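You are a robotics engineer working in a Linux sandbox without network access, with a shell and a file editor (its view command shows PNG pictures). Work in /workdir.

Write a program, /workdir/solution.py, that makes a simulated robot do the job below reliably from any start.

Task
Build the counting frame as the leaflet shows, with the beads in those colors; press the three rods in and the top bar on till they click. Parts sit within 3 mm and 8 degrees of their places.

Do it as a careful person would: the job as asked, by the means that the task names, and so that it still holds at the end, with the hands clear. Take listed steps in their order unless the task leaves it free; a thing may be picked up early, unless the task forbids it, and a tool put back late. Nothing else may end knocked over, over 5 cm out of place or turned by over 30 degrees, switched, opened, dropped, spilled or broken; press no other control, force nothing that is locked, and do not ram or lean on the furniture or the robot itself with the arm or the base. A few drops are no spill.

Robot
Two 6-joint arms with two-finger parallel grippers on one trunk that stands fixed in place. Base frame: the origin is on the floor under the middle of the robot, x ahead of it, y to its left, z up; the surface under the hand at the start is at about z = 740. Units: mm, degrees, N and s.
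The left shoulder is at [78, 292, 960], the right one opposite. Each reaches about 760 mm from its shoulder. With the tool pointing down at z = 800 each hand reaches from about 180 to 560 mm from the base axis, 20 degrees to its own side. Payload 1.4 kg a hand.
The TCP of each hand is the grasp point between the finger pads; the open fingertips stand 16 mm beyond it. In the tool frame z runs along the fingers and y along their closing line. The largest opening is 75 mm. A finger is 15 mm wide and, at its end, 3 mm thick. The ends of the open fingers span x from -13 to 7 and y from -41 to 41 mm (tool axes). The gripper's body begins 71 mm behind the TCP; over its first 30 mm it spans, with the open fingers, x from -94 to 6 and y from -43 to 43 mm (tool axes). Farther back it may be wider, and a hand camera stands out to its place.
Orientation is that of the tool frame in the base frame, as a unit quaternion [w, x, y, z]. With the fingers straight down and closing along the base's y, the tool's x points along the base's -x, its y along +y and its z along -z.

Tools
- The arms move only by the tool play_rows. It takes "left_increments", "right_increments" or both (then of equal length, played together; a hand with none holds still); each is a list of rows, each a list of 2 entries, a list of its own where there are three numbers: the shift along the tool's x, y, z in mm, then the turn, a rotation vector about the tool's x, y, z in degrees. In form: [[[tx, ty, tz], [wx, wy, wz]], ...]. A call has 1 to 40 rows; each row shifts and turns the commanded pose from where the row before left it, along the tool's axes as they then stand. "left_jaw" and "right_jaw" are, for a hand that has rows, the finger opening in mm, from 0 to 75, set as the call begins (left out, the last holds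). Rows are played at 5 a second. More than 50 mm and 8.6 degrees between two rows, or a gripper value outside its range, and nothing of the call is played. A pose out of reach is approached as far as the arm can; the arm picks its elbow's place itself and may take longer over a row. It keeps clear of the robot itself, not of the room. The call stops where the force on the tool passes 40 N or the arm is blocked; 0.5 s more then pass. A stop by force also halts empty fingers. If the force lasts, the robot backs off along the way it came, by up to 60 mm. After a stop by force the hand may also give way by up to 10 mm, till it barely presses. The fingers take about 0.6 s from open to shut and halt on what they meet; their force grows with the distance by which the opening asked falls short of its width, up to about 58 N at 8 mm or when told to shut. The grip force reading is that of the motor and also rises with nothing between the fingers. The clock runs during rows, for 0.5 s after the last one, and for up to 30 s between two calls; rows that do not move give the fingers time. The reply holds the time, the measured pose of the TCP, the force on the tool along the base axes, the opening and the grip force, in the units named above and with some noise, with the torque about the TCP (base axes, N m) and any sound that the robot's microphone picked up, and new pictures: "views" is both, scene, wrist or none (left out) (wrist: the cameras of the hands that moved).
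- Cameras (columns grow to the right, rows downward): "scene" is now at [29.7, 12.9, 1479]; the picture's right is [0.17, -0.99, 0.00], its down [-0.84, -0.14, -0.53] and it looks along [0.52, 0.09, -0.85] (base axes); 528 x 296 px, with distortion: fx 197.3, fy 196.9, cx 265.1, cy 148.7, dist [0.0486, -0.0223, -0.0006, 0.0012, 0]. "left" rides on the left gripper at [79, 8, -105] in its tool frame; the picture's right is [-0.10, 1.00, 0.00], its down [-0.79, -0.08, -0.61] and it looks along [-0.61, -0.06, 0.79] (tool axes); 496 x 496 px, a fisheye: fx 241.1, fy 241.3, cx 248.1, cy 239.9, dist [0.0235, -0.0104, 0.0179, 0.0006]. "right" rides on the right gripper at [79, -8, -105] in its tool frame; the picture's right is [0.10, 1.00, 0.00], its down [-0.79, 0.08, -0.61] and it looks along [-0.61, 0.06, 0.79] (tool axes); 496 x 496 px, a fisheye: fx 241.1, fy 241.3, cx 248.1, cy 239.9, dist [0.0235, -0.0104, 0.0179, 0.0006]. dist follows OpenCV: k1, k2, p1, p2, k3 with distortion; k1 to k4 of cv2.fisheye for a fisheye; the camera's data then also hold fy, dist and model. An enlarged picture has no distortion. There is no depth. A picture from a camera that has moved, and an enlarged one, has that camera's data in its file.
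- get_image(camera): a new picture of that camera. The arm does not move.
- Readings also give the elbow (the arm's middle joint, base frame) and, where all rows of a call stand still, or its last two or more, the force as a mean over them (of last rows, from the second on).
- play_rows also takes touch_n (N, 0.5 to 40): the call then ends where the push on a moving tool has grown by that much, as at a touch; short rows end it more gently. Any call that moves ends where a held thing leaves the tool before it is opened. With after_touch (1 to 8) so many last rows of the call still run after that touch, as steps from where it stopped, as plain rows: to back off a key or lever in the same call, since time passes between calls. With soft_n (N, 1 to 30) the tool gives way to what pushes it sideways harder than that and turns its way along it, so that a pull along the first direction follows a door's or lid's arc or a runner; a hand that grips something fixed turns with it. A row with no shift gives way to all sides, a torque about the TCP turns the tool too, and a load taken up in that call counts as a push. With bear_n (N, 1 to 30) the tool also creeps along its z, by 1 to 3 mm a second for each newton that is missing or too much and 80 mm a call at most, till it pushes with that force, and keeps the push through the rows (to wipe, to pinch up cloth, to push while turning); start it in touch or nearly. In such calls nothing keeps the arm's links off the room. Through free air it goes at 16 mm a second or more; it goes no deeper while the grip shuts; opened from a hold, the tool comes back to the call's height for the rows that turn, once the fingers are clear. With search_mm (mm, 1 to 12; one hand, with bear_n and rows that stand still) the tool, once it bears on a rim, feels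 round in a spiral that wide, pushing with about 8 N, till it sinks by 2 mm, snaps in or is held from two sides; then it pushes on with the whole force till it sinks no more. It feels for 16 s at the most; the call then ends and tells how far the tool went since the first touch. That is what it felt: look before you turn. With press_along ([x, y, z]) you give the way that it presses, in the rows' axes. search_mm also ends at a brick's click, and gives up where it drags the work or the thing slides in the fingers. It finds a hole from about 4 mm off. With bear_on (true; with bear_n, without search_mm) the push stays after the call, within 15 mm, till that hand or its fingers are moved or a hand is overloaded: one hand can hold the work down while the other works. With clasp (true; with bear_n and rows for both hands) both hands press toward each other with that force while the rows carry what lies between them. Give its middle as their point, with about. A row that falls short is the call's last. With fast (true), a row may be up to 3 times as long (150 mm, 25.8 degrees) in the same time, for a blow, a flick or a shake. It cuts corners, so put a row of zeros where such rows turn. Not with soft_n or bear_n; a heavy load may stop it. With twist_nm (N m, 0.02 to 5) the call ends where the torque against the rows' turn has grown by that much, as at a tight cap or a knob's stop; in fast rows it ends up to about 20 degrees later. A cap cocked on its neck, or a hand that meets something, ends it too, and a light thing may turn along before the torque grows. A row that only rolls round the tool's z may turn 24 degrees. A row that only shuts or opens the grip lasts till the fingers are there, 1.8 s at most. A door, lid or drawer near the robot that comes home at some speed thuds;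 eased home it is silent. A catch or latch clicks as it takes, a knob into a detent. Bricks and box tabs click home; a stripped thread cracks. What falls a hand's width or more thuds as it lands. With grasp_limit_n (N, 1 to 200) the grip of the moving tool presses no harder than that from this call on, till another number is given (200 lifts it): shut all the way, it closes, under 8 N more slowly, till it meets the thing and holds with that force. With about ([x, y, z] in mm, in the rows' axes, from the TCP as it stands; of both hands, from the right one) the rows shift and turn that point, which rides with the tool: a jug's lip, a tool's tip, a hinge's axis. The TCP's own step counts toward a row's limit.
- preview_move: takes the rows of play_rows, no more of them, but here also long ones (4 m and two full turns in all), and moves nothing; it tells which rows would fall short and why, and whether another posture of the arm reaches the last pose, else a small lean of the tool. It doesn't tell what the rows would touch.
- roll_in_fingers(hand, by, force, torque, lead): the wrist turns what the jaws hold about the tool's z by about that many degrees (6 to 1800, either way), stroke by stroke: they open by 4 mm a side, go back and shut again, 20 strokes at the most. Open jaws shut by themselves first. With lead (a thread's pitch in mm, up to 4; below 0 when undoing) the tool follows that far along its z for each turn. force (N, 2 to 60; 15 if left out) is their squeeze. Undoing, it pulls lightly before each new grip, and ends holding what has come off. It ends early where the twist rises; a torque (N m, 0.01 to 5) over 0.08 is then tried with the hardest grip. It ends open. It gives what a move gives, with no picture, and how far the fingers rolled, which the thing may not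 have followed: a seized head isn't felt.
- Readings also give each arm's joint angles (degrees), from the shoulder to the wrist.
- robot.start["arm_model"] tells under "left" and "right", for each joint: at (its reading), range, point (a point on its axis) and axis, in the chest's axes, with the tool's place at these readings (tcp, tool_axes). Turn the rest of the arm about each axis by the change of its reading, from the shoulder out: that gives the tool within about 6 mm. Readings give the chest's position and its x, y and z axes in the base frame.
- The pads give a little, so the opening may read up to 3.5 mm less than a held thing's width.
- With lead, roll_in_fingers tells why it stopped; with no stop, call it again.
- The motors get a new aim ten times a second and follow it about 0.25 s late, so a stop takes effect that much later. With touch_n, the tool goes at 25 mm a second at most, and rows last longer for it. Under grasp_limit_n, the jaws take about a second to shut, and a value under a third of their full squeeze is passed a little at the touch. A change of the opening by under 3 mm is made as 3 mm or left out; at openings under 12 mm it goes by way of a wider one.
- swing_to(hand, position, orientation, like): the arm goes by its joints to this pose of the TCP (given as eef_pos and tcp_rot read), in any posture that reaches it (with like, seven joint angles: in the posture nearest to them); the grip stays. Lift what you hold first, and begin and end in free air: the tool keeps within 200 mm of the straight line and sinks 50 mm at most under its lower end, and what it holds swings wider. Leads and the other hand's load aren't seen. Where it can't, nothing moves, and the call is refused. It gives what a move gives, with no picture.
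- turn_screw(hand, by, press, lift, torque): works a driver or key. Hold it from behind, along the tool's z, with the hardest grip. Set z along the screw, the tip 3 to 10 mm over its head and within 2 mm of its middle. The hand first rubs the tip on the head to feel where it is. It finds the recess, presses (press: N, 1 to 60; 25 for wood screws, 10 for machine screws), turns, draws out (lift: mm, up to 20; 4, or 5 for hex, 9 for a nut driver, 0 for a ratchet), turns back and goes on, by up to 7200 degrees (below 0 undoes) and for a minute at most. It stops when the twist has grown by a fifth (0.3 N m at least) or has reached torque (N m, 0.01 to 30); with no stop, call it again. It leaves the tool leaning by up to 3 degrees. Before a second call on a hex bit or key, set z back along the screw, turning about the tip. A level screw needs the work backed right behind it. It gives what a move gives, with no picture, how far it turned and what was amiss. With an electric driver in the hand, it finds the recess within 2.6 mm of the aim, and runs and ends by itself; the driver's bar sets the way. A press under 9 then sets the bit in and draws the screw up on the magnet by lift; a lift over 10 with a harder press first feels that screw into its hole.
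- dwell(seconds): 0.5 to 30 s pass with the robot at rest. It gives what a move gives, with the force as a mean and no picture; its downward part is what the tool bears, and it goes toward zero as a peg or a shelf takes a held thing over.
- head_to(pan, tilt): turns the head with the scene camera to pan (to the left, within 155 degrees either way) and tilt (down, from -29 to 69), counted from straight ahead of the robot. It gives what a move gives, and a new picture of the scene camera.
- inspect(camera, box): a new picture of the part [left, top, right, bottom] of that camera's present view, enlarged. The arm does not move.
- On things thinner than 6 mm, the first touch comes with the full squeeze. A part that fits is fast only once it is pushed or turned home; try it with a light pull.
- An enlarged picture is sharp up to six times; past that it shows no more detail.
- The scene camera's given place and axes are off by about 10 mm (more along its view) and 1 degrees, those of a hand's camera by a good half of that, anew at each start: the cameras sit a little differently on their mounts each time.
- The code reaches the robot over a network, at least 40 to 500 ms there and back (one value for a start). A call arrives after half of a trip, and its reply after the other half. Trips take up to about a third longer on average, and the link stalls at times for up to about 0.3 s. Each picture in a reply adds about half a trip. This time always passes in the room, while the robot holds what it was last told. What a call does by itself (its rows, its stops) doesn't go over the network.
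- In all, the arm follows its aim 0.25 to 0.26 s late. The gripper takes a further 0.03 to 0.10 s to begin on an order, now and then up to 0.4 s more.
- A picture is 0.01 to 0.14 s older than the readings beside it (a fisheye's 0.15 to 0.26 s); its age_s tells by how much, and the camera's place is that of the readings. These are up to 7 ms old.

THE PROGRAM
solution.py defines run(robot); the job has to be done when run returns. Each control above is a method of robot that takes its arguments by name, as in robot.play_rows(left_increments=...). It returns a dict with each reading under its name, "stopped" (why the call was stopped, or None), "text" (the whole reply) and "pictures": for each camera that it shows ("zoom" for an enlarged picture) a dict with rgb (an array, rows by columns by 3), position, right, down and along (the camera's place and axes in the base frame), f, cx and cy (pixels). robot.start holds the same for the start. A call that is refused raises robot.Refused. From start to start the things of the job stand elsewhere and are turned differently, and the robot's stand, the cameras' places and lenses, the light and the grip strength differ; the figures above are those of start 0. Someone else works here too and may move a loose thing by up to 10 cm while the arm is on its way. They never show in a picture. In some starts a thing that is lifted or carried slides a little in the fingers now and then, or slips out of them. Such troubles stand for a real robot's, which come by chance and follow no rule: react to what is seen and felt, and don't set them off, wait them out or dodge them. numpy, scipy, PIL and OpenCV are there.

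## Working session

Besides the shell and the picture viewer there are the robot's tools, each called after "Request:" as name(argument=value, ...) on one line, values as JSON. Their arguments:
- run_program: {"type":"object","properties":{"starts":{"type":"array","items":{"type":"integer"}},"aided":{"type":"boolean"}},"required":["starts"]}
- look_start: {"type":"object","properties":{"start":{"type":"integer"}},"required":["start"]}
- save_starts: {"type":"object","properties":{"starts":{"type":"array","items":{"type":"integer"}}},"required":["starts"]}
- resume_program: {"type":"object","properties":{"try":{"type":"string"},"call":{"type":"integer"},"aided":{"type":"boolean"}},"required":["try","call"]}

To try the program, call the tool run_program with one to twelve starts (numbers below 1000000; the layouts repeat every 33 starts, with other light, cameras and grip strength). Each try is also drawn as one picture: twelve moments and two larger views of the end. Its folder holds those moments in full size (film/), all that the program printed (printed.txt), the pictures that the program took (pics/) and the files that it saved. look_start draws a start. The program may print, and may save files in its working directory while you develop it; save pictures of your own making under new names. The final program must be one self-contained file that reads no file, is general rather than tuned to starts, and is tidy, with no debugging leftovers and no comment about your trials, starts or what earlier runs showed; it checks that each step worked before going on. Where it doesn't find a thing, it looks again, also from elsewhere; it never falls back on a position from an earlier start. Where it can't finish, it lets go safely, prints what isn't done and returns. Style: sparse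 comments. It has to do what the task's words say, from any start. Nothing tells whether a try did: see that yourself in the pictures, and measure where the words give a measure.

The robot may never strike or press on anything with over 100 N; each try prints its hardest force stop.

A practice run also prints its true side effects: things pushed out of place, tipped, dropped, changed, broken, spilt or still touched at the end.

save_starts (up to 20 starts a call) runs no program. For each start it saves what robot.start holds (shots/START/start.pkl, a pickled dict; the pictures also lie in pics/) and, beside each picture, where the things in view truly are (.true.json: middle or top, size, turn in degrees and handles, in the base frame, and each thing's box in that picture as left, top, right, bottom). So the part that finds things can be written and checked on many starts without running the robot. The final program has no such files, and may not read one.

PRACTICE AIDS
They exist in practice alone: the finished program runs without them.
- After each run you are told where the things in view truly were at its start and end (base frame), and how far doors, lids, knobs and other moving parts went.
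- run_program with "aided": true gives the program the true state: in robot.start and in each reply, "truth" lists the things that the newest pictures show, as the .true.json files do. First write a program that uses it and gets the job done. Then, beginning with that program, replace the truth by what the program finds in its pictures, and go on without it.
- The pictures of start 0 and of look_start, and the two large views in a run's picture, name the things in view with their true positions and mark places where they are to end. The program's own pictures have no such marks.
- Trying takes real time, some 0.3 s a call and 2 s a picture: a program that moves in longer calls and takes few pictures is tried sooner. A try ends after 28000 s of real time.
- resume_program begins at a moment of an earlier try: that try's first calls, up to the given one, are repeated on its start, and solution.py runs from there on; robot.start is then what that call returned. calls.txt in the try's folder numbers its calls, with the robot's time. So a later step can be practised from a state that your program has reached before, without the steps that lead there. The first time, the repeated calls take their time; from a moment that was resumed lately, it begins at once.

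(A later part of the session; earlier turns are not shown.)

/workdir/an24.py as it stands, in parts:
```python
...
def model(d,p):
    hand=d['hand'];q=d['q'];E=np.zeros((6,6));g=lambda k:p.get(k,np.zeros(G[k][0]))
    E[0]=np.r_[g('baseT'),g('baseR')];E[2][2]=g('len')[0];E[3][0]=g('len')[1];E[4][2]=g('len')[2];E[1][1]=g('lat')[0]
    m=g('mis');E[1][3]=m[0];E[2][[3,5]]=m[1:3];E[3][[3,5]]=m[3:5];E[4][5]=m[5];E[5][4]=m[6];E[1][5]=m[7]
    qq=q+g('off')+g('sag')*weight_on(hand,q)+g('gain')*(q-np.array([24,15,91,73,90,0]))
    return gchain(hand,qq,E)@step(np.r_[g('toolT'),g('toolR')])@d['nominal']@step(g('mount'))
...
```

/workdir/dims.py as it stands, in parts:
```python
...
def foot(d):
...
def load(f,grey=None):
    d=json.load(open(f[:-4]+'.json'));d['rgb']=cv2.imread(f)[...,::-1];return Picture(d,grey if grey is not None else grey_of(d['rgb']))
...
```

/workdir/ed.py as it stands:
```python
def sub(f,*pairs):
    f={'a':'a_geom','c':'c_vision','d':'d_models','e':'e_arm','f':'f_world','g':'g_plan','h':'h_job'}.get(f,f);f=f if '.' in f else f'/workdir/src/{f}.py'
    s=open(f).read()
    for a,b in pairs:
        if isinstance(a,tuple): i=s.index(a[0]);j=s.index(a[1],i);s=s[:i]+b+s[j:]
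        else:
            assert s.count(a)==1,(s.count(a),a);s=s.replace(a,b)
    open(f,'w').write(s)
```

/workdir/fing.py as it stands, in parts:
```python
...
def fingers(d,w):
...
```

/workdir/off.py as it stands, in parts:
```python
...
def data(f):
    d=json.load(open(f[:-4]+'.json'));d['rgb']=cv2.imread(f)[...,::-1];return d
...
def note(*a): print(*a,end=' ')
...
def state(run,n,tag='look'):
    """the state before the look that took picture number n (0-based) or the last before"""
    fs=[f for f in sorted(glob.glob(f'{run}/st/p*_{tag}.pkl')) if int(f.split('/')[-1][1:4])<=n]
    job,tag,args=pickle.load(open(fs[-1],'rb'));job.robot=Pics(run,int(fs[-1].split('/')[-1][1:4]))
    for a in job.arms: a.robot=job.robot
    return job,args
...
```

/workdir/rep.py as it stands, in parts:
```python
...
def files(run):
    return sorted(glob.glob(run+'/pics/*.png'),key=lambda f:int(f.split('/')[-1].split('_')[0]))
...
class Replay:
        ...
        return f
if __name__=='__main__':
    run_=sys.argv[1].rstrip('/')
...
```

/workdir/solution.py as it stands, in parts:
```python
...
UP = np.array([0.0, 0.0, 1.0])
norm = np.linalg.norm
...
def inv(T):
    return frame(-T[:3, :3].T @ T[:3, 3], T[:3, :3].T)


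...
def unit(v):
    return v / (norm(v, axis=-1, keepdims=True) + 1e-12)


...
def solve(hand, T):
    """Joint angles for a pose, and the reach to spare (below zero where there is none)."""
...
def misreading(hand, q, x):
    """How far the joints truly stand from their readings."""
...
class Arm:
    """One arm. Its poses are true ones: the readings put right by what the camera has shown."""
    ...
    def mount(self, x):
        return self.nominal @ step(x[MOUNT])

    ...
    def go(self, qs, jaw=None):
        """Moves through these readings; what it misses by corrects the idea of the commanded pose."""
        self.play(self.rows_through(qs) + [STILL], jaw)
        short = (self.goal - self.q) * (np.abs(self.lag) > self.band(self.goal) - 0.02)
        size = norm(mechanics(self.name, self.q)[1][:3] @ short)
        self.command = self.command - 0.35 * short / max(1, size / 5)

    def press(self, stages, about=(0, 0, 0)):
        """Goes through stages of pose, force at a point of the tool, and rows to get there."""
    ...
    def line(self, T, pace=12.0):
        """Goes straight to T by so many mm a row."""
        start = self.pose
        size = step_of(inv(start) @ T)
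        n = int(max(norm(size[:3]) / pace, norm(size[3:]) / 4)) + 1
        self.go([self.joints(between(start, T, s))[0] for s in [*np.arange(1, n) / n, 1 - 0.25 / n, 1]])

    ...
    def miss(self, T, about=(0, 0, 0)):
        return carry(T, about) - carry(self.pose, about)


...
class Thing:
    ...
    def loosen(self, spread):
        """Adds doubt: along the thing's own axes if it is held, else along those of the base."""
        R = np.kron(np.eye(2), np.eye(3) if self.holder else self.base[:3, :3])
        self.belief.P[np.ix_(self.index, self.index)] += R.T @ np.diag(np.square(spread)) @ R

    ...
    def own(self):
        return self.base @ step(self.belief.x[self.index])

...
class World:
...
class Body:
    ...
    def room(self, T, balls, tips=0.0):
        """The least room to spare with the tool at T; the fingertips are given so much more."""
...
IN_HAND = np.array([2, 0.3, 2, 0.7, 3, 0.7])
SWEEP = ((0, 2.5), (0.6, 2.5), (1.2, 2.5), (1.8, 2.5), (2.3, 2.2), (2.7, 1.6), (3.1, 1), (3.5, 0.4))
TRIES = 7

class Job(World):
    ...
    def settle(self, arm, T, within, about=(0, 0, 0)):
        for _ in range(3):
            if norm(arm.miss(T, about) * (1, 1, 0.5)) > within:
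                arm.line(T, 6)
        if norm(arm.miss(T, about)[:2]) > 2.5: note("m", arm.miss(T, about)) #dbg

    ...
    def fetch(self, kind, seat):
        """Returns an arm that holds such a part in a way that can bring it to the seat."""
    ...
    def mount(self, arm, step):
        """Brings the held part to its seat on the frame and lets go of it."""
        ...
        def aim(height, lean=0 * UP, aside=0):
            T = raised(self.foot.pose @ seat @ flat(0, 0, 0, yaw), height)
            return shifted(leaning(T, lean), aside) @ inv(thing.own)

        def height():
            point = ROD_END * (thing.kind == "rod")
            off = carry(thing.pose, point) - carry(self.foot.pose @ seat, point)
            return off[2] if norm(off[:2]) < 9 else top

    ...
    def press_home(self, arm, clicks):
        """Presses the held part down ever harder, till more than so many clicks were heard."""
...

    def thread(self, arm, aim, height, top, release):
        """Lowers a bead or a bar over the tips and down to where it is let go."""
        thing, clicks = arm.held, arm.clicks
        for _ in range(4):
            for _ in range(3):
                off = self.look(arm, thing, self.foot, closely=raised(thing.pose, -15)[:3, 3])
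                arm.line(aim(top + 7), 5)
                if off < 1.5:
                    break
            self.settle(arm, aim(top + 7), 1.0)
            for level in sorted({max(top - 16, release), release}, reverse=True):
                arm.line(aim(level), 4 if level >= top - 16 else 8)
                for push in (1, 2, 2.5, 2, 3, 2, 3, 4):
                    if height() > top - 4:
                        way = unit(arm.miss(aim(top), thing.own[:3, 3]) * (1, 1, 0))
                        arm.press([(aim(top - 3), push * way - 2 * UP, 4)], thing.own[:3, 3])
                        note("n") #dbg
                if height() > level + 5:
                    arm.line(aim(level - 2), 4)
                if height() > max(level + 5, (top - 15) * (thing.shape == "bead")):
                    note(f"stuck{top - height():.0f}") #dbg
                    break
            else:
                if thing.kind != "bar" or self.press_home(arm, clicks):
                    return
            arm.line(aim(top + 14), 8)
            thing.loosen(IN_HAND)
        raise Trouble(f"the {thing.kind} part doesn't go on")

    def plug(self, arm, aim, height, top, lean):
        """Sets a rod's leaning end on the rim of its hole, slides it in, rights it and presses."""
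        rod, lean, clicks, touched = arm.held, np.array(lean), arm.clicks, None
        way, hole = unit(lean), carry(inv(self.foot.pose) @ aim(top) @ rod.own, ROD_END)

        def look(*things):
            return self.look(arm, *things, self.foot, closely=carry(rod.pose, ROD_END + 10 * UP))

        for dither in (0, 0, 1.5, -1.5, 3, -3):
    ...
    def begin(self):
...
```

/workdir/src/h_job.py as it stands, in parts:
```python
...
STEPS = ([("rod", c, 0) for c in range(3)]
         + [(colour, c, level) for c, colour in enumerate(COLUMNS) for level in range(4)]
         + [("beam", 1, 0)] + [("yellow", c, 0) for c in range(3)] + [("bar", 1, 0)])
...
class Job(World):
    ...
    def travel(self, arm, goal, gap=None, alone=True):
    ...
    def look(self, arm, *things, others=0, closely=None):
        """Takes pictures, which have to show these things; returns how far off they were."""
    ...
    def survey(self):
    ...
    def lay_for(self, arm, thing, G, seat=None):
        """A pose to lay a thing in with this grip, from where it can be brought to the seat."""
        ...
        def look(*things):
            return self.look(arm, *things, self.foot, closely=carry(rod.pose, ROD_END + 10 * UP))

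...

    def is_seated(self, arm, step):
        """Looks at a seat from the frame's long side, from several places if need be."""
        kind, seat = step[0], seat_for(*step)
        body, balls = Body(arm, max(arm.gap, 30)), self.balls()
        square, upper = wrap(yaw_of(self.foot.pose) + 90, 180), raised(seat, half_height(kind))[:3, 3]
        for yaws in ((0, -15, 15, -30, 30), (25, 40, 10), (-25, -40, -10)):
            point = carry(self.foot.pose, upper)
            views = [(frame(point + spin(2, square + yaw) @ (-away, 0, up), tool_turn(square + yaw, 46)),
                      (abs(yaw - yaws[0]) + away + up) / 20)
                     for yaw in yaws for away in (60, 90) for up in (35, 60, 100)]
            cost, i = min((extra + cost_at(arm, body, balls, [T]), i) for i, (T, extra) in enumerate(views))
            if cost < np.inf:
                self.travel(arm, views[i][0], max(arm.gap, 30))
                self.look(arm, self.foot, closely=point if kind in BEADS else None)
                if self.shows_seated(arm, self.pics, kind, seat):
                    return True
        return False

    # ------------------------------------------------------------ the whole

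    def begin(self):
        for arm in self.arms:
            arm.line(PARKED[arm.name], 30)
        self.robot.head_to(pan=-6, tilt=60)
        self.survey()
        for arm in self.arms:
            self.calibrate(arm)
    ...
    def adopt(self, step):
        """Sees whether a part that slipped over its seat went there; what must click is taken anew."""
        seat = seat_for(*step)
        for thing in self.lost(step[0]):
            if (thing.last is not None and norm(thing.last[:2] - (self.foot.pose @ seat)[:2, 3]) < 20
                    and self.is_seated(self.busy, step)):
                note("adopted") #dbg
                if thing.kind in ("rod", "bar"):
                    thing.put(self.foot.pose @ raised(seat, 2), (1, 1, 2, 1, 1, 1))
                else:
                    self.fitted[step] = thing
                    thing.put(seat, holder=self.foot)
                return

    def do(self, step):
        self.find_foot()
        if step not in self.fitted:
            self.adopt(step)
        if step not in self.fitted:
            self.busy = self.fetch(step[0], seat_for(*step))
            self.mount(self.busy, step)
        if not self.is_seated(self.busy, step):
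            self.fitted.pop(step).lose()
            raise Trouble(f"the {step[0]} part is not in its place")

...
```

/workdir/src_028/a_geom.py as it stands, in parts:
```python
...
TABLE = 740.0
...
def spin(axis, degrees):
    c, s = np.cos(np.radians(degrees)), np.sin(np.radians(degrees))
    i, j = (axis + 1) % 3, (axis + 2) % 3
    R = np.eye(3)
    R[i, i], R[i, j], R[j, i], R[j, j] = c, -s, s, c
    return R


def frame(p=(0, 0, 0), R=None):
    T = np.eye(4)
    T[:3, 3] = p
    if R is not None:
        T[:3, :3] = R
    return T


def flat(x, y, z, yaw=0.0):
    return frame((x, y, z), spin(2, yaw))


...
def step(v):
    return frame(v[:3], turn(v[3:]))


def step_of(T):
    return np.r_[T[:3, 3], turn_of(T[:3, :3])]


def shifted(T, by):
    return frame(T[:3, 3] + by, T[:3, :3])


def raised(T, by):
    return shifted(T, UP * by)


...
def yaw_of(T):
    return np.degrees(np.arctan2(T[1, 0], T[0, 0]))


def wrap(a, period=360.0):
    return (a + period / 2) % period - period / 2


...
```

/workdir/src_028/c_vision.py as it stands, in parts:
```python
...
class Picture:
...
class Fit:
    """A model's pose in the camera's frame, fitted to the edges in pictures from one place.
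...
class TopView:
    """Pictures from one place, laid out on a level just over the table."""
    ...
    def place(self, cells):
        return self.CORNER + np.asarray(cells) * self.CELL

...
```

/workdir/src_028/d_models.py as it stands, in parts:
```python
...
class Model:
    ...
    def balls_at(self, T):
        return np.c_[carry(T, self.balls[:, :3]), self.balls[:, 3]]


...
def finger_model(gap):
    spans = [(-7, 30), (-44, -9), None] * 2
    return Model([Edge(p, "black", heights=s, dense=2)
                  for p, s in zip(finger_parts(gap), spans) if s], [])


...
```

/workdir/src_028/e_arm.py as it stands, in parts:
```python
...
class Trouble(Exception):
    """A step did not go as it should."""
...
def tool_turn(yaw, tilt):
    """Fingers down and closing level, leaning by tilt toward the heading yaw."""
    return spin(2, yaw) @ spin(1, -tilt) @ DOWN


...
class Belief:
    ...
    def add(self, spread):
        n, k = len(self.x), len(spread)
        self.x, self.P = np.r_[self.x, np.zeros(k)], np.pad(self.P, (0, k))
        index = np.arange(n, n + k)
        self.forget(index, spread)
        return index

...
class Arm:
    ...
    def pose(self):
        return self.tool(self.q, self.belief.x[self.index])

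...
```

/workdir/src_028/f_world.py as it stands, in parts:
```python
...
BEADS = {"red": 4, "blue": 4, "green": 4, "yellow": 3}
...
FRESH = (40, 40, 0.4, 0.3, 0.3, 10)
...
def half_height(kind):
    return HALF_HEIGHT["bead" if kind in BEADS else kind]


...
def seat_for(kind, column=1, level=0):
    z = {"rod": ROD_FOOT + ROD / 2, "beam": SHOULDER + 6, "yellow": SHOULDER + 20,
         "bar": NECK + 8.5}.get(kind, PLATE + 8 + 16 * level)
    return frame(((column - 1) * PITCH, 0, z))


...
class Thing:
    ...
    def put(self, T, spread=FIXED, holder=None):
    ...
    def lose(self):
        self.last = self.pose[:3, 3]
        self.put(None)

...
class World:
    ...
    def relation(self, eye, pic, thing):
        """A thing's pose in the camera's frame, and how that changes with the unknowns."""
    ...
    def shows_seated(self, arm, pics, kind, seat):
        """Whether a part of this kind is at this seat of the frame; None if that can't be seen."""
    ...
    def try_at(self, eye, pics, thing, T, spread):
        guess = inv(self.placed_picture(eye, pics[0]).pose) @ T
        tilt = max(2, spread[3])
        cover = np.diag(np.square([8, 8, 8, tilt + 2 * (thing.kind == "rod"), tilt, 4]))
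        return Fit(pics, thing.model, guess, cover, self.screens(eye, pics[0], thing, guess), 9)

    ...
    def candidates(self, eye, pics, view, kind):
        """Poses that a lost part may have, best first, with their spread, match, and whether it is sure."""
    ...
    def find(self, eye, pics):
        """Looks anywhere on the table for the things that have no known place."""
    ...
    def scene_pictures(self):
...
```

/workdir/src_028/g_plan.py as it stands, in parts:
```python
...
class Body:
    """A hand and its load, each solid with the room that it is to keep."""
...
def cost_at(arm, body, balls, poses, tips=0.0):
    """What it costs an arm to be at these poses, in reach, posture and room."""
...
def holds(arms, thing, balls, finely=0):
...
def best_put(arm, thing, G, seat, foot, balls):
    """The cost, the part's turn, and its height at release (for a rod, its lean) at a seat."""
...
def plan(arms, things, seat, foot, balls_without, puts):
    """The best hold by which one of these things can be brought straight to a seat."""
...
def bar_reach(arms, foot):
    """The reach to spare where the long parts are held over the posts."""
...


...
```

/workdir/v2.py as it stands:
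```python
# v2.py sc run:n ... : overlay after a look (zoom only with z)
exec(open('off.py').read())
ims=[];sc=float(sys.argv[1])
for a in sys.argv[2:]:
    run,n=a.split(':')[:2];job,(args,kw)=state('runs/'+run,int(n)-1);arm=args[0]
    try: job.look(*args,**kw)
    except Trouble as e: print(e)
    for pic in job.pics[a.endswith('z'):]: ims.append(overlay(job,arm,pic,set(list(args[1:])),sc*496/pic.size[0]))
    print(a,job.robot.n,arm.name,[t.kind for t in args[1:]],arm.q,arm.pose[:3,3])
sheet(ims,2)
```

```bash
cd /workdir && cat > e_.py <<'E'
from ed import sub
sub('h',(('    def is_seated(self, arm, step):','    # ------------------------------------------------------------ the whole'),'''    def side_view(self, point, tried):
        """An arm, a pose and a heading to see a point of the frame from one of its long sides."""
        balls, best = self.balls(), (np.inf, None, None, None)
        for arm in self.arms:
            body = Body(arm, max(arm.gap, 30), arm.held, arm.held and arm.held.own)
            for side, off, away, up in itertools.product((90, -90), range(-60, 61, 10), (60, 90), (35, 60, 100)):
                yaw = yaw_of(self.foot.pose) + side + off
                cost = ((abs(off) + away + up) / 20 + 6 * (arm is not self.busy)
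                        + 10 * sum(abs(wrap(yaw - other)) < 25 for other in tried))
                if cost < best[0]:
                    T = frame(point + spin(2, yaw) @ (-away, 0, up), tool_turn(yaw, 46))
                    best = min(best, (cost + cost_at(arm, body, balls, [T]), arm, T, yaw), key=lambda view: view[0])
        return best[1:]

    def is_seated(self, step):
        """Looks at a seat, from several places if need be."""
        kind, seat, tried = step[0], seat_for(*step), []
        for _ in range(3):
            point = raised(self.foot.pose @ seat, half_height(kind))[:3, 3]
            arm, T, yaw = self.side_view(point, tried)
            if not arm:
                raise Trouble("the frame can't be seen from its side")
            self.travel(arm, T, None if arm.held else max(arm.gap, 30))
            self.look(arm, self.foot, closely=point if kind in BEADS else None)
            if self.shows_seated(arm, self.pics, kind, seat):
                return True
            tried.append(yaw)
        return False

'''),('self.is_seated(self.busy, step)):','self.is_seated(step)):'),('not self.is_seated(self.busy, step):','not self.is_seated(step):'))
E
python e_.py; cat > dry.py <<'E'
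# dry.py RUN [x y yaw]... : plans all steps from the first fetch state
exec(open('off.py').read())
import copy
def dry(run,place=None):
    f=sorted(glob.glob(f'runs/{run}/st/*_fetch.pkl'))[0];job=pickle.load(open(f,'rb'))[0]
    if place is not None:
        job.foot.put(flat(place[0],place[1],TABLE,place[2]))
        fb=job.foot.model.balls_at(job.foot.pose)
    out=[f'reach {bar_reach(job.arms,job.foot.pose):.0f}']
    for st in STEPS:
        kind,seat=st[0],seat_for(*st)
        loose=[t for t in job.things if t.kind==kind and t.base is not None and t not in job.fitted.values()]
        c,h=plan(job.arms,loose,seat,job.foot.pose,job.balls,{})
        if h:
            t=h.thing;job.busy=h.arm;p=best_put(h.arm,t,h.G,seat,job.foot.pose,job.balls(t))
            out.append(f'{kind[:2]}:{h.arm.name[0].upper()}{h.key}c{c:.0f}'.replace(' ','')+('' if kind=='rod' else f'^{p[2]:.0f}'))
        else:
            t=loose[0];r=None
            for t in loose:
                options = holds(job.arms, t, job.balls(t))
                for hold in list({(h.arm, h.key): h for h in options[::-1]}.values())[::-1][:6]:
                    r=job.lay_for(hold.arm,t,hold.G,seat)
                    if r is not None: break
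                if r is not None: break
            out.append(f'{kind[:2]}:'+('relay' if r is not None else 'NONE'))
        job.fitted[st]=t;t.put(seat,holder=job.foot)
        a,T,yaw=job.side_view(raised(job.foot.pose@seat,half_height(kind))[:3,3],[])
        if a is not job.busy: out.append('view:'+(a.name if a else 'NONE'))
    print(run,place,*out,flush=True)
if __name__=='__main__':
    a=list(map(float,sys.argv[2:]))
    for p in [a[i:i+3] for i in range(0,len(a),3)] or [None]: dry(sys.argv[1],p)
E
(timeout 100 python rep.py runs/029_start27 >/dev/null; python dry.py 029_start27) & time python dry.py 029_start26; wait
```

```text
029_start26 None reach 60 ro:R(45,80)c1 ro:R(45,80)c1 ro:R(45,80)c1 re:R48c3^39 re:R44c3^71 re:L44c2^63 re:L44c1^47 bl:L40c2^71 bl:L40c1^55 bl:R40c1^39 bl:R35c1^39 gr:L28c2^71 gr:L35c1^55 gr:R35c1^39 gr:R35c1^39 be:L(40,0)c2^0 ye:R40c1^14 ye:L40c0^14 ye:L35c0^14 ba:L(40,0)c1^0
029_start27 None reach 97 ro:R(45,80)c0 ro:R(45,80)c1 ro:R(55,80)c1 re:R48c3^39 re:R48c3^39 re:L40c2^63 re:L44c1^55 bl:L35c2^71 bl:L35c1^55 bl:L35c1^39 bl:R44c1^39 gr:L20c2^71 gr:L28c1^55 gr:L35c1^39 gr:R35c1^55 be:L(35,0)c1^0 ye:L40c1^14 ye:L35c0^14 ye:R35c1^14 ba:L(35,0)c1^0
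real	0m37.349s
user	0m36.395s
sys	0m0.598s
```

```bash
cd /workdir && cat > an56.py <<'E'
# an56.py RUN stepindex : trace of a mount from its fetch state
import sys
sys.argv,A=sys.argv[:1],sys.argv[1:]
import rep,pickle,glob
run_='runs/'+A[0];exec(open(run_+'/solution.py').read())
np.set_printoptions(precision=1,suppress=True,linewidth=200)
R=rep.Replay(run_)
f=sorted(glob.glob(run_+'/st/*_fetch.pkl'))[int(A[1])];job,tag,(args,kw)=pickle.load(open(f,'rb'));n=int(f.split('/')[-1][1:4])
k=0
for i,(nm,a,r) in enumerate(R.all):
    k+=nm in('get_image','inspect')
    if k==n: break
R.log=[0]*(i+1);R.n=n;job.robot=R;job.pics=[]
for a in job.arms: a.robot=R
p0=Arm.play;kind,seat=args;st=[s for s in STEPS if s not in job.fitted][0];print(st)
def play(self,rows,jaw=None):
    p0(self,rows,jaw)
    if self.held:
        T=inv(job.foot.pose@seat)@self.held.pose
        if norm(T[:2,3])<20: print(len(R.log)-1,'p',R.n,self.name[0],len(rows),T[:3,3],'lean',np.degrees(T[:2,2]),'F',np.round(self.reply[self.name+'_force']),'room',round(Body(self,self.gap).room(self.pose,job.balls()),1),'q',self.q.round(),'own',self.held.own[:3,3])
Arm.play=play
try: arm=job.fetch(kind,seat);job.mount(arm,st)
except rep.End: pass
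E
python an56.py 029_start26 5; python an56.py 029_start26 6 | head -40
```

```text
('red', 0, 2)
191 p 44 l 19 [  0.7  -1.6 104.6] lean [-0.1  0.2] F [-7.  3. -1.] room 9.8 q [31. 54. 47. 32. 87. -1.] own [ 3.9  0.  13.3]
194 p 46 l 4 [-0.7 -1.6 96.4] lean [-0.2 -0. ] F [ 6. -3.  1.] room 6.7 q [31. 52. 54. 26. 88. -0.] own [ 4.3 -0.  13.3]
195 p 46 l 3 [-0.4  0.1 99.1] lean [ 0.3 -0.1] F [ 6. -3. -0.] room 8.4 q [32. 51. 55. 25. 88. -1.] own [ 4.3 -0.  13.3]
196 p 46 l 8 [-2.5  1.2 86.7] lean [ 0.8 -0.3] F [ 1. -0.  7.] room 8.3 q [32. 52. 57. 21. 87. -1.] own [ 4.3 -0.  13.3]
197 p 46 l 6 [-2.2  1.1 84.6] lean [ 0.9 -0.3] F [0. 0. 7.] room 8.3 q [32. 52. 58. 21. 87. -1.] own [ 4.3 -0.  13.3]
stuck7 198 p 46 l 5 [  0.5   0.5 102.9] lean [-0.4  0.2] F [-7.  4. -1.] room 8.0 q [32. 52. 52. 27. 87. -1.] own [ 4.3 -0.  13.3]
201 p 48 l 3 [ 0.7 -0.7 94.3] lean [-0.5  0.3] F [ 6. -3. -0.] room 7.9 q [32. 51. 55. 25. 88. -1.] own [ 4.4 -0.  13.1]
202 p 48 l 3 [ 0.3 -0.1 96.9] lean [-0.1  0.1] F [ 9. -4.  0.] room 8.4 q [32. 51. 55. 24. 87. -1.] own [ 4.4 -0.  13.1]
203 p 48 l 8 [ 0.1 -0.3 74.8] lean [ 0.2 -0.1] F [-0.  0.  1.] room 8.2 q [32. 52. 60. 19. 87. -1.] own [ 4.4 -0.  13.1]
204 p 48 l 4 [-0.1  0.1 64.1] lean [0.1 0. ] F [1. 0. 2.] room 5.1 q [32. 52. 61. 17. 88. -1.] own [ 4.4 -0.  13.1]
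205 p 48 l 3 [ 0.2  0.  62.3] lean [-0.1  0. ] F [-1.  0.  1.] room 3.7 q [32. 52. 61. 17. 88. -1.] own [ 4.4 -0.  13.1]
('red', 0, 2)
223 p 56 l 16 [ -1.8   1.  101.3] lean [-0.5  0.3] F [-1.  0. -0.] room 8.2 q [32. 56. 44. 34. 87. -1.] own [ 3.8  0.  12.6]
226 p 58 l 3 [-1.   0.9 94.5] lean [-0.5  0.3] F [ 6. -4.  1.] room 8.0 q [32. 53. 53. 26. 88. -1.] own [ 3.6  0.  11.8]
227 p 58 l 3 [-1.   0.7 96.4] lean [-0.2  0.2] F [ 5. -3. -0.] room 8.2 q [32. 52. 53. 26. 88. -1.] own [ 3.6  0.  11.8]
228 p 58 l 3 [ 0.5 -0.9 96.9] lean [-0.3  0.2] F [ 6. -3.  0.] room 7.8 q [31. 52. 54. 26. 88. -1.] own [ 3.6  0.  11.8]
229 p 58 l 3 [ 1.1 -0.8 97.5] lean [ 0.1 -0.1] F [ 6. -3.  1.] room 8.2 q [31. 51. 55. 24. 87. -1.] own [ 3.6  0.  11.8]
230 p 58 l 8 [-1.5 -0.  86.6] lean [ 0.5 -0.3] F [-3.  1.  4.] room 8.0 q [31. 52. 57. 22. 87. -1.] own [ 3.6  0.  11.8]
231 p 58 l 6 [-2.5  0.2 85.2] lean [ 0.9 -0.4] F [-0. -0.  8.] room 7.9 q [31. 52. 57. 21. 87. -1.] own [ 3.6  0.  11.8]
stuck6 232 p 58 l 5 [ -0.1  -0.3 104.3] lean [-0.1  0. ] F [-6.  4. -2.] room 8.1 q [31. 52. 52. 27. 87. -1.] own [ 3.6  0.  11.8]
235 p 60 l 4 [ 0.  -0.9 94.8] lean [-0.5  0.3] F [ 5. -3.  0.] room 7.5 q [31. 52. 54. 25. 88. -1.] own [ 3.5 -0.  12. ]
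236 p 60 l 3 [ 0.7  0.1 94.4] lean [-0.4  0.2] F [ 3. -2. -0.] room 8.2 q [32. 52. 55. 25. 88. -1.] own [ 3.5 -0.  12. ]
237 p 60 l 3 [-0.2  1.5 97.3] lean [ 0.1 -0.2] F [-2.  1. -2.] room 7.2 q [32. 51. 55. 24. 87. -1.] own [ 3.5 -0.  12. ]
238 p 60 l 3 [ -0.2   0.6 100.3] lean [0.1 0. ] F [-1.  2. -1.] room 8.1 q [32. 51. 54. 25. 88. -1.] own [ 3.5 -0.  12. ]
239 p 60 l 9 [-2.5  0.4 85.8] lean [ 1.  -0.1] F [ 1. -1.  7.] room 7.8 q [32. 51. 58. 20. 88. -1.] own [ 3.5 -0.  12. ]
240 p 60 l 6 [-2.   0.5 84.2] lean [ 0.9 -0.2] F [-6.  4.  6.] room 8.2 q [32. 51. 58. 20. 88. -1.] own [ 3.5 -0.  12. ]
stuck7 241 p 60 l 5 [ -0.1   0.9 100.8] lean [-0.2 -0. ] F [-7.  5. -1.] room 7.7 q [32. 52. 54. 26. 87. -1.] own [ 3.5 -0.  12. ]
244 p 62 l 3 [ 1.  -0.7 90.7] lean [-0.5  0. ] F [ 9. -5.  1.] room 8.1 q [31. 52. 56. 23. 87. -1.] own [ 3.7  0.  11.7]
245 p 62 l 4 [ -1.4   0.1 100.1] lean [ 0.1 -0.1] F [ 3. -2. -1.] room 8.1 q [31. 51. 54. 25. 87. -1.] own [ 3.7  0.  11.7]
246 p 62 l 3 [ 0.4 -0.9 93.2] lean [-0.3  0.1] F [ 6. -3.  0.] room 7.8 q [31. 51. 56. 24. 88. -1.] own [ 3.7  0.  11.7]
247 p 62 l 3 [ 0.2 -1.4 98.5] lean [-0.2  0.2] F [-1.  1. -1.] room 7.1 q [31. 51. 55. 25. 88. -1.] own [ 3.7  0.  11.7]
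248 p 62 l 8 [-2.3  0.5 86. ] lean [ 0.8 -0.1] F [-3.  0.  7.] room 8.1 q [32. 51. 58. 20. 88. -1.] own [ 3.7  0.  11.7]
249 p 62 l 6 [-2.1  0.8 84.7] lean [ 0.8 -0.1] F [-1.  1.  6.] room 8.4 q [32. 51. 58. 20. 88. -1.] own [ 3.7  0.  11.7]
stuck7 250 p 62 l 5 [ -0.2   1.5 103.8] lean [-0.1 -0.1] F [-5.  2. -1.] room 7.6 q [32. 51. 54. 26. 87. -1.] own [ 3.7  0.  11.7]
253 p 64 l 4 [ 0.8  0.  92.9] lean [-0.5  0.2] F [ 4. -2. -0.] room 8.3 q [32. 51. 56. 24. 88. -1.] own [ 3.8  0.  11.6]
254 p 64 l 3 [-0.2  0.1 93.9] lean [-0.3  0.1] F [ 4. -3.  0.] room 8.4 q [32. 51. 56. 23. 88. -1.] own [ 3.8  0.  11.6]
255 p 64 l 3 [-0.4 -0.3 95.3] lean [-0.2  0.2] F [ 4. -3.  0.] room 7.9 q [32. 51. 56. 24. 88. -1.] own [ 3.8  0.  11.6]
256 p 64 l 3 [ 0.3 -0.3 94.9] lean [-0.3  0.1] F [ 2. -2. -1.] room 8.2 q [32. 51. 56. 24. 88. -1.] own [ 3.8  0.  11.6]
257 p 64 l 7 [ 0.7 -0.2 71.2] lean [-0.4  0. ] F [-3.  2.  2.] room 7.6 q [32. 52. 60. 19. 88. -1.] own [ 3.8  0.  11.6]
258 p 64 l 3 [ 0.5 -0.3 60.4] lean [-0.4 -0. ] F [0. 0. 2.] room 1.4 q [32. 53. 61. 17. 88. -1.] own [ 3.8  0.  11.6]
259 p 64 l 3 [ 0.6 -1.2 57.8] lean [-0.4  0.2] F [ 1. -0.  1.] room -0.8 q [32. 53. 62. 16. 88. -1.] own [ 3.8  0.  11.6]
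```

```bash
cd /workdir && cat > e_.py <<'E'
from ed import sub
sub('h',(('    def thread(self','    def plug(self'),'''    def lower(self, arm, aim, height, top, level):
        """Lowers the held part to a level, and nudges it off any ledge that it catches on."""
        about = arm.held.own[:3, 3]
        arm.line(aim(level), 4 if level >= top - 16 else 8)
        ledge = min(top, height() + (height() - level) / 3)
        for push in NUDGES:
            if height() < level + 7.5:
                break
            way = unit(arm.miss(aim(ledge), about) * (1, 1, 0))
            arm.press([(aim(ledge - 3), push * way - 2 * UP, 4)], about)
            note("n") #dbg
            if height() < ledge - 4:
                arm.line(aim(level), 4)
        if height() > level + 5:
            arm.line(aim(level - 2), 4)
        if height() >= max(level + 5, (top - 15) * (arm.held.shape == "bead")): note(f"stuck{top - height():.0f}") #dbg
        return height() < max(level + 5, (top - 15) * (arm.held.shape == "bead"))

    def thread(self, arm, aim, height, top, release):
        """Lowers a bead or a bar over the tips and down to where it is let go."""
        thing, clicks = arm.held, arm.clicks
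        for _ in range(4):
            for _ in range(3):
                off = self.look(arm, thing, self.foot, closely=raised(thing.pose, -15)[:3, 3])
                arm.line(aim(top + 7), 5)
                if off < 1.5:
                    break
            self.settle(arm, aim(top + 7), 1.0)
            levels = sorted({max(top - 16, release), release}, reverse=True)
            if (all(self.lower(arm, aim, height, top, level) for level in levels)
                    and (thing.kind != "bar" or self.press_home(arm, clicks))):
                return
            arm.line(aim(top + 14), 8)
            thing.loosen(IN_HAND)
        raise Trouble(f"the {thing.kind} part doesn't go on")

'''),('TRIES = 7','NUDGES = (1, 2, 2.5, 2, 3, 2, 3, 4)\nTRIES = 9'))
E
python e_.py; cat > an57.py <<'E'
# an57.py RUN : calibration trace; true errors of things
import sys
sys.argv,A=sys.argv[:1],sys.argv[1:]
import rep,pickle,glob,os
run_='runs/'+A[0]
if os.environ.get('CUR'): exec(open('off.py').read())
else: exec(open(run_+'/solution.py').read())
np.set_printoptions(precision=1,suppress=True,linewidth=220)
R=rep.Replay(run_);job=Job(R)
s0=World.sight;g0=World.get_bearings
def sight(self,eye,pics,thing,least=.5,gate=40.):
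    if eye is self.head: return s0(self,eye,pics,thing,least,gate)
    a=inv(eye.pose)@thing.pose;x=self.belief.x.copy();P=self.belief.P.copy()
    f=s0(self,eye,pics,thing,least,gate);d=self.belief.x-x;i=np.r_[eye.index,thing.index]
    print(f'[p{R.n} {thing.kind[:3]} '+(f'{f.share:.2f} d{norm((inv(eye.pose)@thing.pose-a)[:3,3]):.0f} m{d[i]@np.linalg.solve(P[np.ix_(i,i)],d[i]):.0f}]' if f else '-]'),end='');return f
def gb(self,arm,pic): n=g0(self,arm,pic);print(' bearings',n,end=' ');return n
World.sight=sight;World.get_bearings=gb
t0=Job.travel
def tr(self,arm,*a,**k): print();return t0(self,arm,*a,**k)
Job.travel=tr
job.begin()
for a in job.arms: print(a.name,job.belief.x[a.index],misreading(a.name,a.q,job.belief.x[a.index]))
fs=sorted(glob.glob(run_+'/st/*_fetch.pkl'))
if fs:
  job=pickle.load(open(fs[-1],'rb'))[0]
  for a in job.arms: print(a.name,job.belief.x[a.index])
E
python an57.py 029_start22
```

```text
[p8 fin 0.50 d0 m5] bearings 7 [p8 yel 0.70 d2 m2][p8 blu 1.00 d1 m1][p8 yel 0.86 d2 m3]
[p9 fin 0.48 d0 m0] bearings 8 [p9 yel 0.84 d2 m1][p9 red 1.00 d1 m1][p9 gre 1.00 d1 m1][p9 blu 1.00 d0 m0][p9 red 1.00 d1 m1][p9 foo 0.79 d1 m1]
[p10 fin 0.57 d1 m9][p10 yel -][p10 blu 1.00 d5 m6][p10 yel 0.97 d1 m0]
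[p11 fin 0.59 d0 m4][p11 blu -][p11 yel -][p11 gre -][p11 red 0.55 d2 m1][p11 red -]1/5 

[p12 fin 0.83 d0 m2] bearings 8 [p12 blu 1.00 d2 m1][p12 bar 0.56 d1 m1][p12 foo 0.92 d1 m1][p12 bea 1.00 d0 m0][p12 red 1.00 d0 m0]
[p13 fin 0.82 d0 m0] bearings 8 [p13 foo 0.98 d1 m0][p13 red 1.00 d0 m0][p13 yel 0.76 d0 m0]
[p14 fin 0.79 d0 m0][p14 blu 1.00 d4 m5][p14 red 1.00 d1 m1][p14 bar 0.62 d1 m0][p14 gre -][p14 bea 1.00 d0 m0][p14 gre 1.00 d1 m0][p14 foo 0.94 d0 m0][p14 rac 0.70 d0 m0]
[p15 fin 0.78 d0 m0][p15 bea 1.00 d3 m4][p15 gre 1.00 d1 m1][p15 bar 0.99 d0 m0][p15 foo 0.94 d0 m0][p15 rac 0.97 d1 m1][p15 red 0.81 d0 m0]left [-0.3 -0.3  0.4  3.3 -0.1  1.   0.   0.1 -0.1  0.6  1.6  0.  10.3  1.1 -3.7 -0.7 -1.6  0.4  8.3 -2.8  4.8  0.6  0.1  0.4 -0.   0.  -0.  -0.  -0.  -0. ] [-0.7  1.1 -1.1  2.5 -1.7  1.1]
right [ 0.1  0.3  0.1  0.5  0.9  0.9  0.   0.  -0.1  0.8  1.5  0.   0.5 -2.3  0.1 -0.  -0.7  0.1  0.4  4.2  6.   0.1  0.2  0.1  0.3 -0.2 -0.5  0.1  0.  -0.1] [-0.1 -0.1 -0.4  1.3  0.8  0.5]
left [-0.1 -0.   0.5  1.6  0.1  1.8  0.   0.1 -0.   0.7  2.   0.   7.6  4.1  1.7 -0.6 -1.8  0.2  9.  -2.2  1.4  0.6  0.1  0.7  0.  -0.  -0.   0.  -0.  -0. ]
right [ 0.1 -0.2  0.1  0.6  1.1  1.   0.   0.  -0.   0.7  1.2  0.   1.8 -2.1  1.2  0.1 -0.2  0.1 -0.3  4.1  6.8 -0.1  0.5 -0.  -0.3 -0.  -0.2 -0.  -0.   0.1]
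```

```bash
cd /workdir && python v2.py 1.3 029_start22:84 029_start22:89 029_start22:96 2>&1 | tail
```

```text
retry blue p84 d13 029_start22:84 84 left ['blue'] [ 18.7  50.9  87.2  -7.   77.2 -12.8] [607.1  97.1 793.4]
retry blue p89 bl45 d5 029_start22:89 89 left ['blue', 'foot'] [ 51.4  51.6  56.   30.4 125.1  33.4] [ 498.6 -110.3  911.4]
retry foot p96 d11 029_start22:96 96 right ['green', 'foot'] [ 19.4  47.6  50.1  76.2  80.1 -57.6] [ 504.7 -155.8  921.5]
```

View /workdir/tmp/m.png

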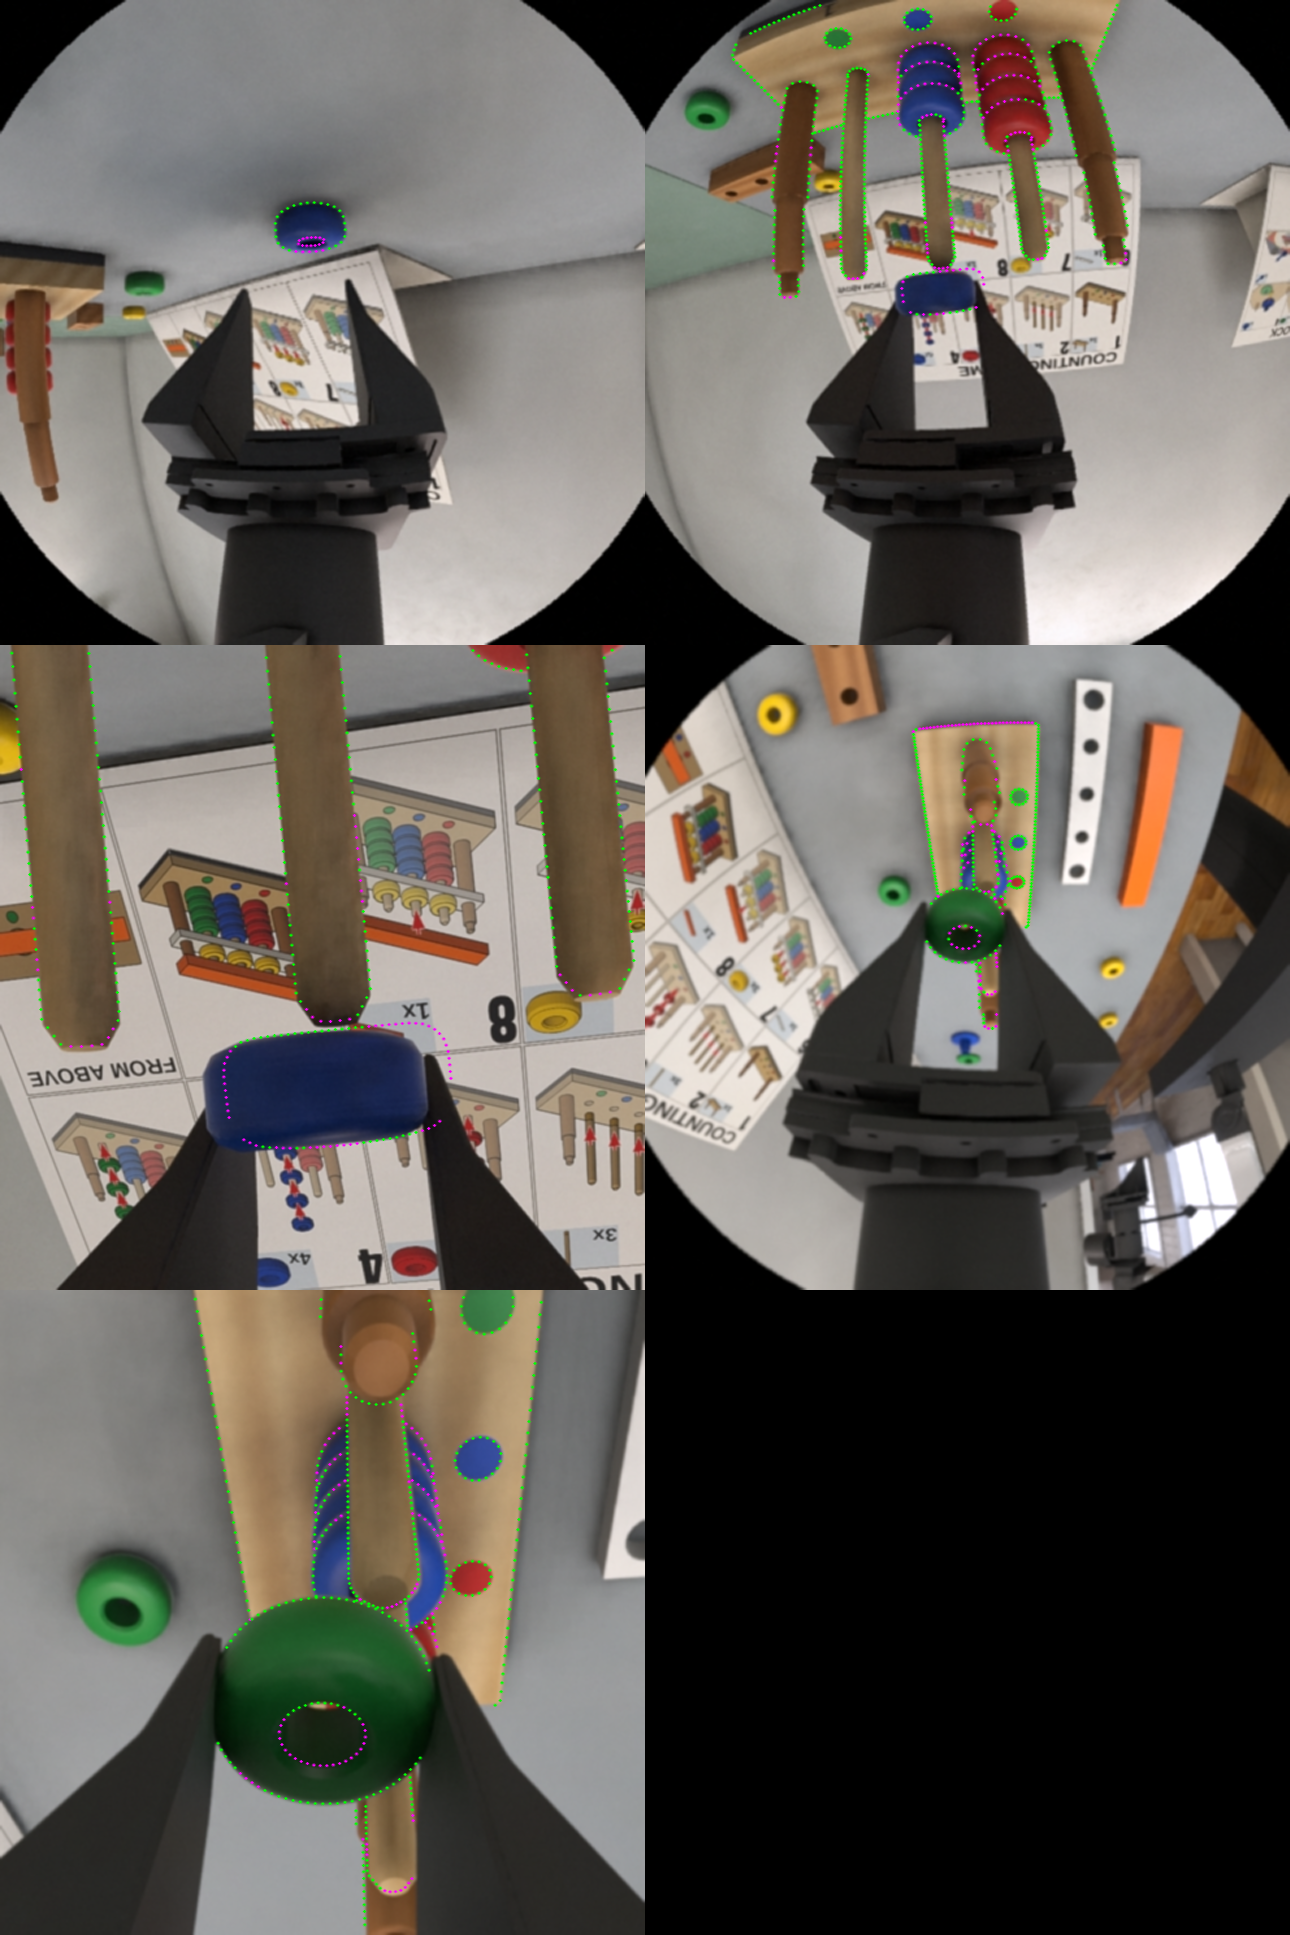

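```bash
cd /workdir && cat > an58.py <<'E'
# multi-start finger fit on the first calibration pictures
exec(open('off.py').read())
import rep
out=[];ims=[]
for run in sorted(glob.glob('runs/02[6-9]*')):
    fs=rep.files(run)
    if len(fs)<20: continue
    R=rep.Replay(run);w=World(R)
    for arm,k in zip(w.arms,(7,11)):
        d=data(R.files[k]);assert arm.name in R.files[k]
        pic=Picture(d,arm.grey);T=inv(arm.nominal);m=finger_model(75);res=[]
        w.fingers.model=m;w.fingers.put(np.eye(4), (0.3, 0.3, 0.3, 0.1, 0.1, 0.1), arm)
        T,J,index=w.relation(arm,pic,w.fingers);S=J@w.belief.P[np.ix_(index,index)]@J.T
        for x,y in itertools.product((0,-7,7),(0,-7,7)):
            f=Fit([pic],m,shifted(T,(x,y,0)),4*S+np.diag([0.5, 0.5, 0.5, 0.1, 0.1, 0.1]),(),14 if x==y==0 else 7);res.append((f.share,f.count,*(f.pose-T)[:3,3]))
        res=np.array(res);b=res[res[:,0].argmax()];out.append(b)
        if b[0]>res[0,0]+.08 or b[0]<.65: print(run,arm.name,res[0]*(100,1,1,1,1),b*(100,1,1,1,1))
out=np.array(out);print(len(out),out.mean(0),out.std(0),np.abs(out).max(0),np.sort(out[:,0])[:10]*100)
E
python an58.py
```

```text
runs/026_start37 right [26.3 46.  -0.   2.6  6.7] [28.5 50.  -0.   2.7  6.7]
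runs/029_start22 left [50.3 83.  -6.7  4.8 -7.4] [ 81.2 134.  -12.6   3.7  10. ]
88 [  0.8 143.8   0.1   2.3   0.8] [ 0.1 12.8  3.2  3.7  6. ] [  0.9 163.   12.6  10.1  15.8] [28.5 71.3 73.1 73.3 73.4 74.1 74.9 74.9 75.2 75.3]
```

```bash
cd /workdir && cat runs/026_start37/printed.txt; echo; ls runs/026_start37/pics/*.png | sed -n 11,20p; for s in 71 78 80; do python rep.py runs/028_start$s > /dev/null; done & for s in 81 85 77 ; do python rep.py runs/028_start$s > /dev/null; done; wait; ls runs/028*/st/*survey*
```

```text
|0 s2.7:1:3 k10 pin0.1,-0.7 F14 |1 s1.8:1:2 k12 pin-0.1,-1.5 F18 |2 s1.8:2:0 k10 pin0.3,2.1 F14 The counting frame is built.

runs/026_start37/pics/011_zoom.png
runs/026_start37/pics/014_left.png
runs/026_start37/pics/016_left.png
runs/026_start37/pics/019_left.png
runs/026_start37/pics/021_left.png
runs/026_start37/pics/025_right.png
runs/026_start37/pics/028_right.png
runs/026_start37/pics/030_right.png
runs/026_start37/pics/033_right.png
runs/026_start37/pics/036_right.png
runs/028_start71/st/p000_survey.pkl
runs/028_start71/st/p018_survey.pkl
runs/028_start71/st/p038_survey.pkl
runs/028_start71/st/p047_survey.pkl
runs/028_start71/st/p056_survey.pkl
runs/028_start71/st/p155_survey.pkl
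runs/028_start71/st/p163_survey.pkl
runs/028_start71/st/p171_survey.pkl
runs/028_start77/st/p000_survey.pkl
runs/028_start77/st/p016_survey.pkl
runs/028_start77/st/p025_survey.pkl
runs/028_start77/st/p040_survey.pkl
runs/028_start77/st/p048_survey.pkl
runs/028_start77/st/p081_survey.pkl
runs/028_start77/st/p102_survey.pkl
runs/028_start77/st/p123_survey.pkl
runs/028_start77/st/p144_survey.pkl
runs/028_start78/st/p000_survey.pkl
runs/028_start78/st/p101_survey.pkl
runs/028_start78/st/p113_survey.pkl
runs/028_start80/st/p000_survey.pkl
runs/028_start80/st/p016_survey.pkl
runs/028_start80/st/p024_survey.pkl
runs/028_start80/st/p033_survey.pkl
runs/028_start80/st/p048_survey.pkl
runs/028_start80/st/p064_survey.pkl
runs/028_start80/st/p073_survey.pkl
runs/028_start80/st/p081_survey.pkl
runs/028_start80/st/p159_survey.pkl
runs/028_start80/st/p167_survey.pkl
runs/028_start81/st/p000_survey.pkl
runs/028_start81/st/p016_survey.pkl
runs/028_start81/st/p025_survey.pkl
runs/028_start81/st/p046_survey.pkl
runs/028_start81/st/p112_survey.pkl
runs/028_start81/st/p164_survey.pkl
runs/028_start85/st/p000_survey.pkl
runs/028_start85/st/p022_survey.pkl
runs/028_start85/st/p031_survey.pkl
runs/028_start85/st/p046_survey.pkl
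runs/028_start85/st/p091_survey.pkl
runs/028_start85/st/p131_survey.pkl
runs/028_start85/st/p139_survey.pkl
runs/028_start85/st/p147_survey.pkl
runs/028_start85/st/p168_survey.pkl
```

```bash
cd /workdir && cat > an59.py <<'E'
# can a crowded foot be re-found by the head?
exec(open('off.py').read())
fs=glob.glob('runs/028*/st/*survey.pkl')+glob.glob('runs/029_start2[26]/st/p0[1-9]*survey.pkl')+glob.glob('runs/024*/st/p1*survey.pkl')[:0]
seen=set()
for f in sorted(fs):
    run=f.split('/st/')[0];n=int(f.split('/')[-1][1:4])
    job,_=state(run,n,'survey')
    k=len(job.fitted)
    if k<3 or (run,k) in seen: continue
    seen.add((run,k));T=job.foot.pose;job.foot.lose();job.foot.last=job.foot.last+(60,60,0);job.doubted=[]
    whole,pics=job.scene_pictures();job.hints=[]
    view=TopView(pics);c=job.candidates(job.head,pics,view,'foot')
    sh=[job.try_at(job.head,pics,job.foot,x[0],FRESH).share for x in c[:2]]
    job.find(job.head,pics)
    print(run,n,k,np.array(sh)*100,None if job.foot.base is None else step_of(inv(T)@job.foot.pose),[(h[1],h[2]) for h in job.hints if h[1]=='foot'])
E
python an59.py; cp runs/026_start37/pics/025_right.png tmp/m.png
```

```text
found bar [400. -50. 749.] 0 runs/028_start71 155 19 [42.5 40.1] None [('foot', array([533.2, -22.7, 740. ]))]
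found foot [472. -77. 740.] 0 found beam [362. -94. 746.] 0 runs/028_start78 101 15 [87.4 70.1] [ 0.2 -0.1 -0.2 -0.   0.   0. ] []
found foot [472. -77. 740.] 0 found yellow [ 362. -313.  748.] 0 runs/028_start78 113 16 [76.  64.9] [ 0.1 -0.  -0.2  0.1 -0.  -0.1] []
found foot [516. -68. 740.] 0 runs/028_start80 159 15 [91.4 70.8] [-0.2 -0.1 -0.3 -0.   0.1 -0.1] []
found foot [473. -74. 740.] 0 runs/028_start81 112 13 [90.6 71.8] [ 0.  -0.1 -0.3 -0.1  0.  -0. ] []
found bar [ 312. -110.  749.] 0 runs/028_start81 164 19 [] None []
found foot [ 455. -144.  740.] 0 found blue [424.  67. 748.] 0 runs/028_start85 91 8 [96.6 76.3] [-0.1 -0.2 -0.1 -0.   0.   0. ] []
found foot [ 455. -144.  740.] 0 found green [ 229. -199.  748.] 0 runs/028_start85 131 14 [92.6 75.1] [-0.2 -0.1 -0.2 -0.   0.   0. ] []
found foot [ 456. -144.  740.] 0 found yellow [ 416. -312.  748.] 0 runs/028_start85 168 16 [75.1 65.1] [-0.1  0.  -0.4  0.2  0.  -0.1] []
found foot [ 496. -116.  740.] 0 found red [507. 163. 748.] 0 runs/029_start22 52 6 [95.  78.1] [-0.1 -0.1 -0.  -0.1  0.1  0.1] []
found foot [562. -22. 740.] 0 runs/029_start26 48 5 [92.3 76.1] [-0.3 -0.6 -0.2 -0.  -0.   0.1] []
```

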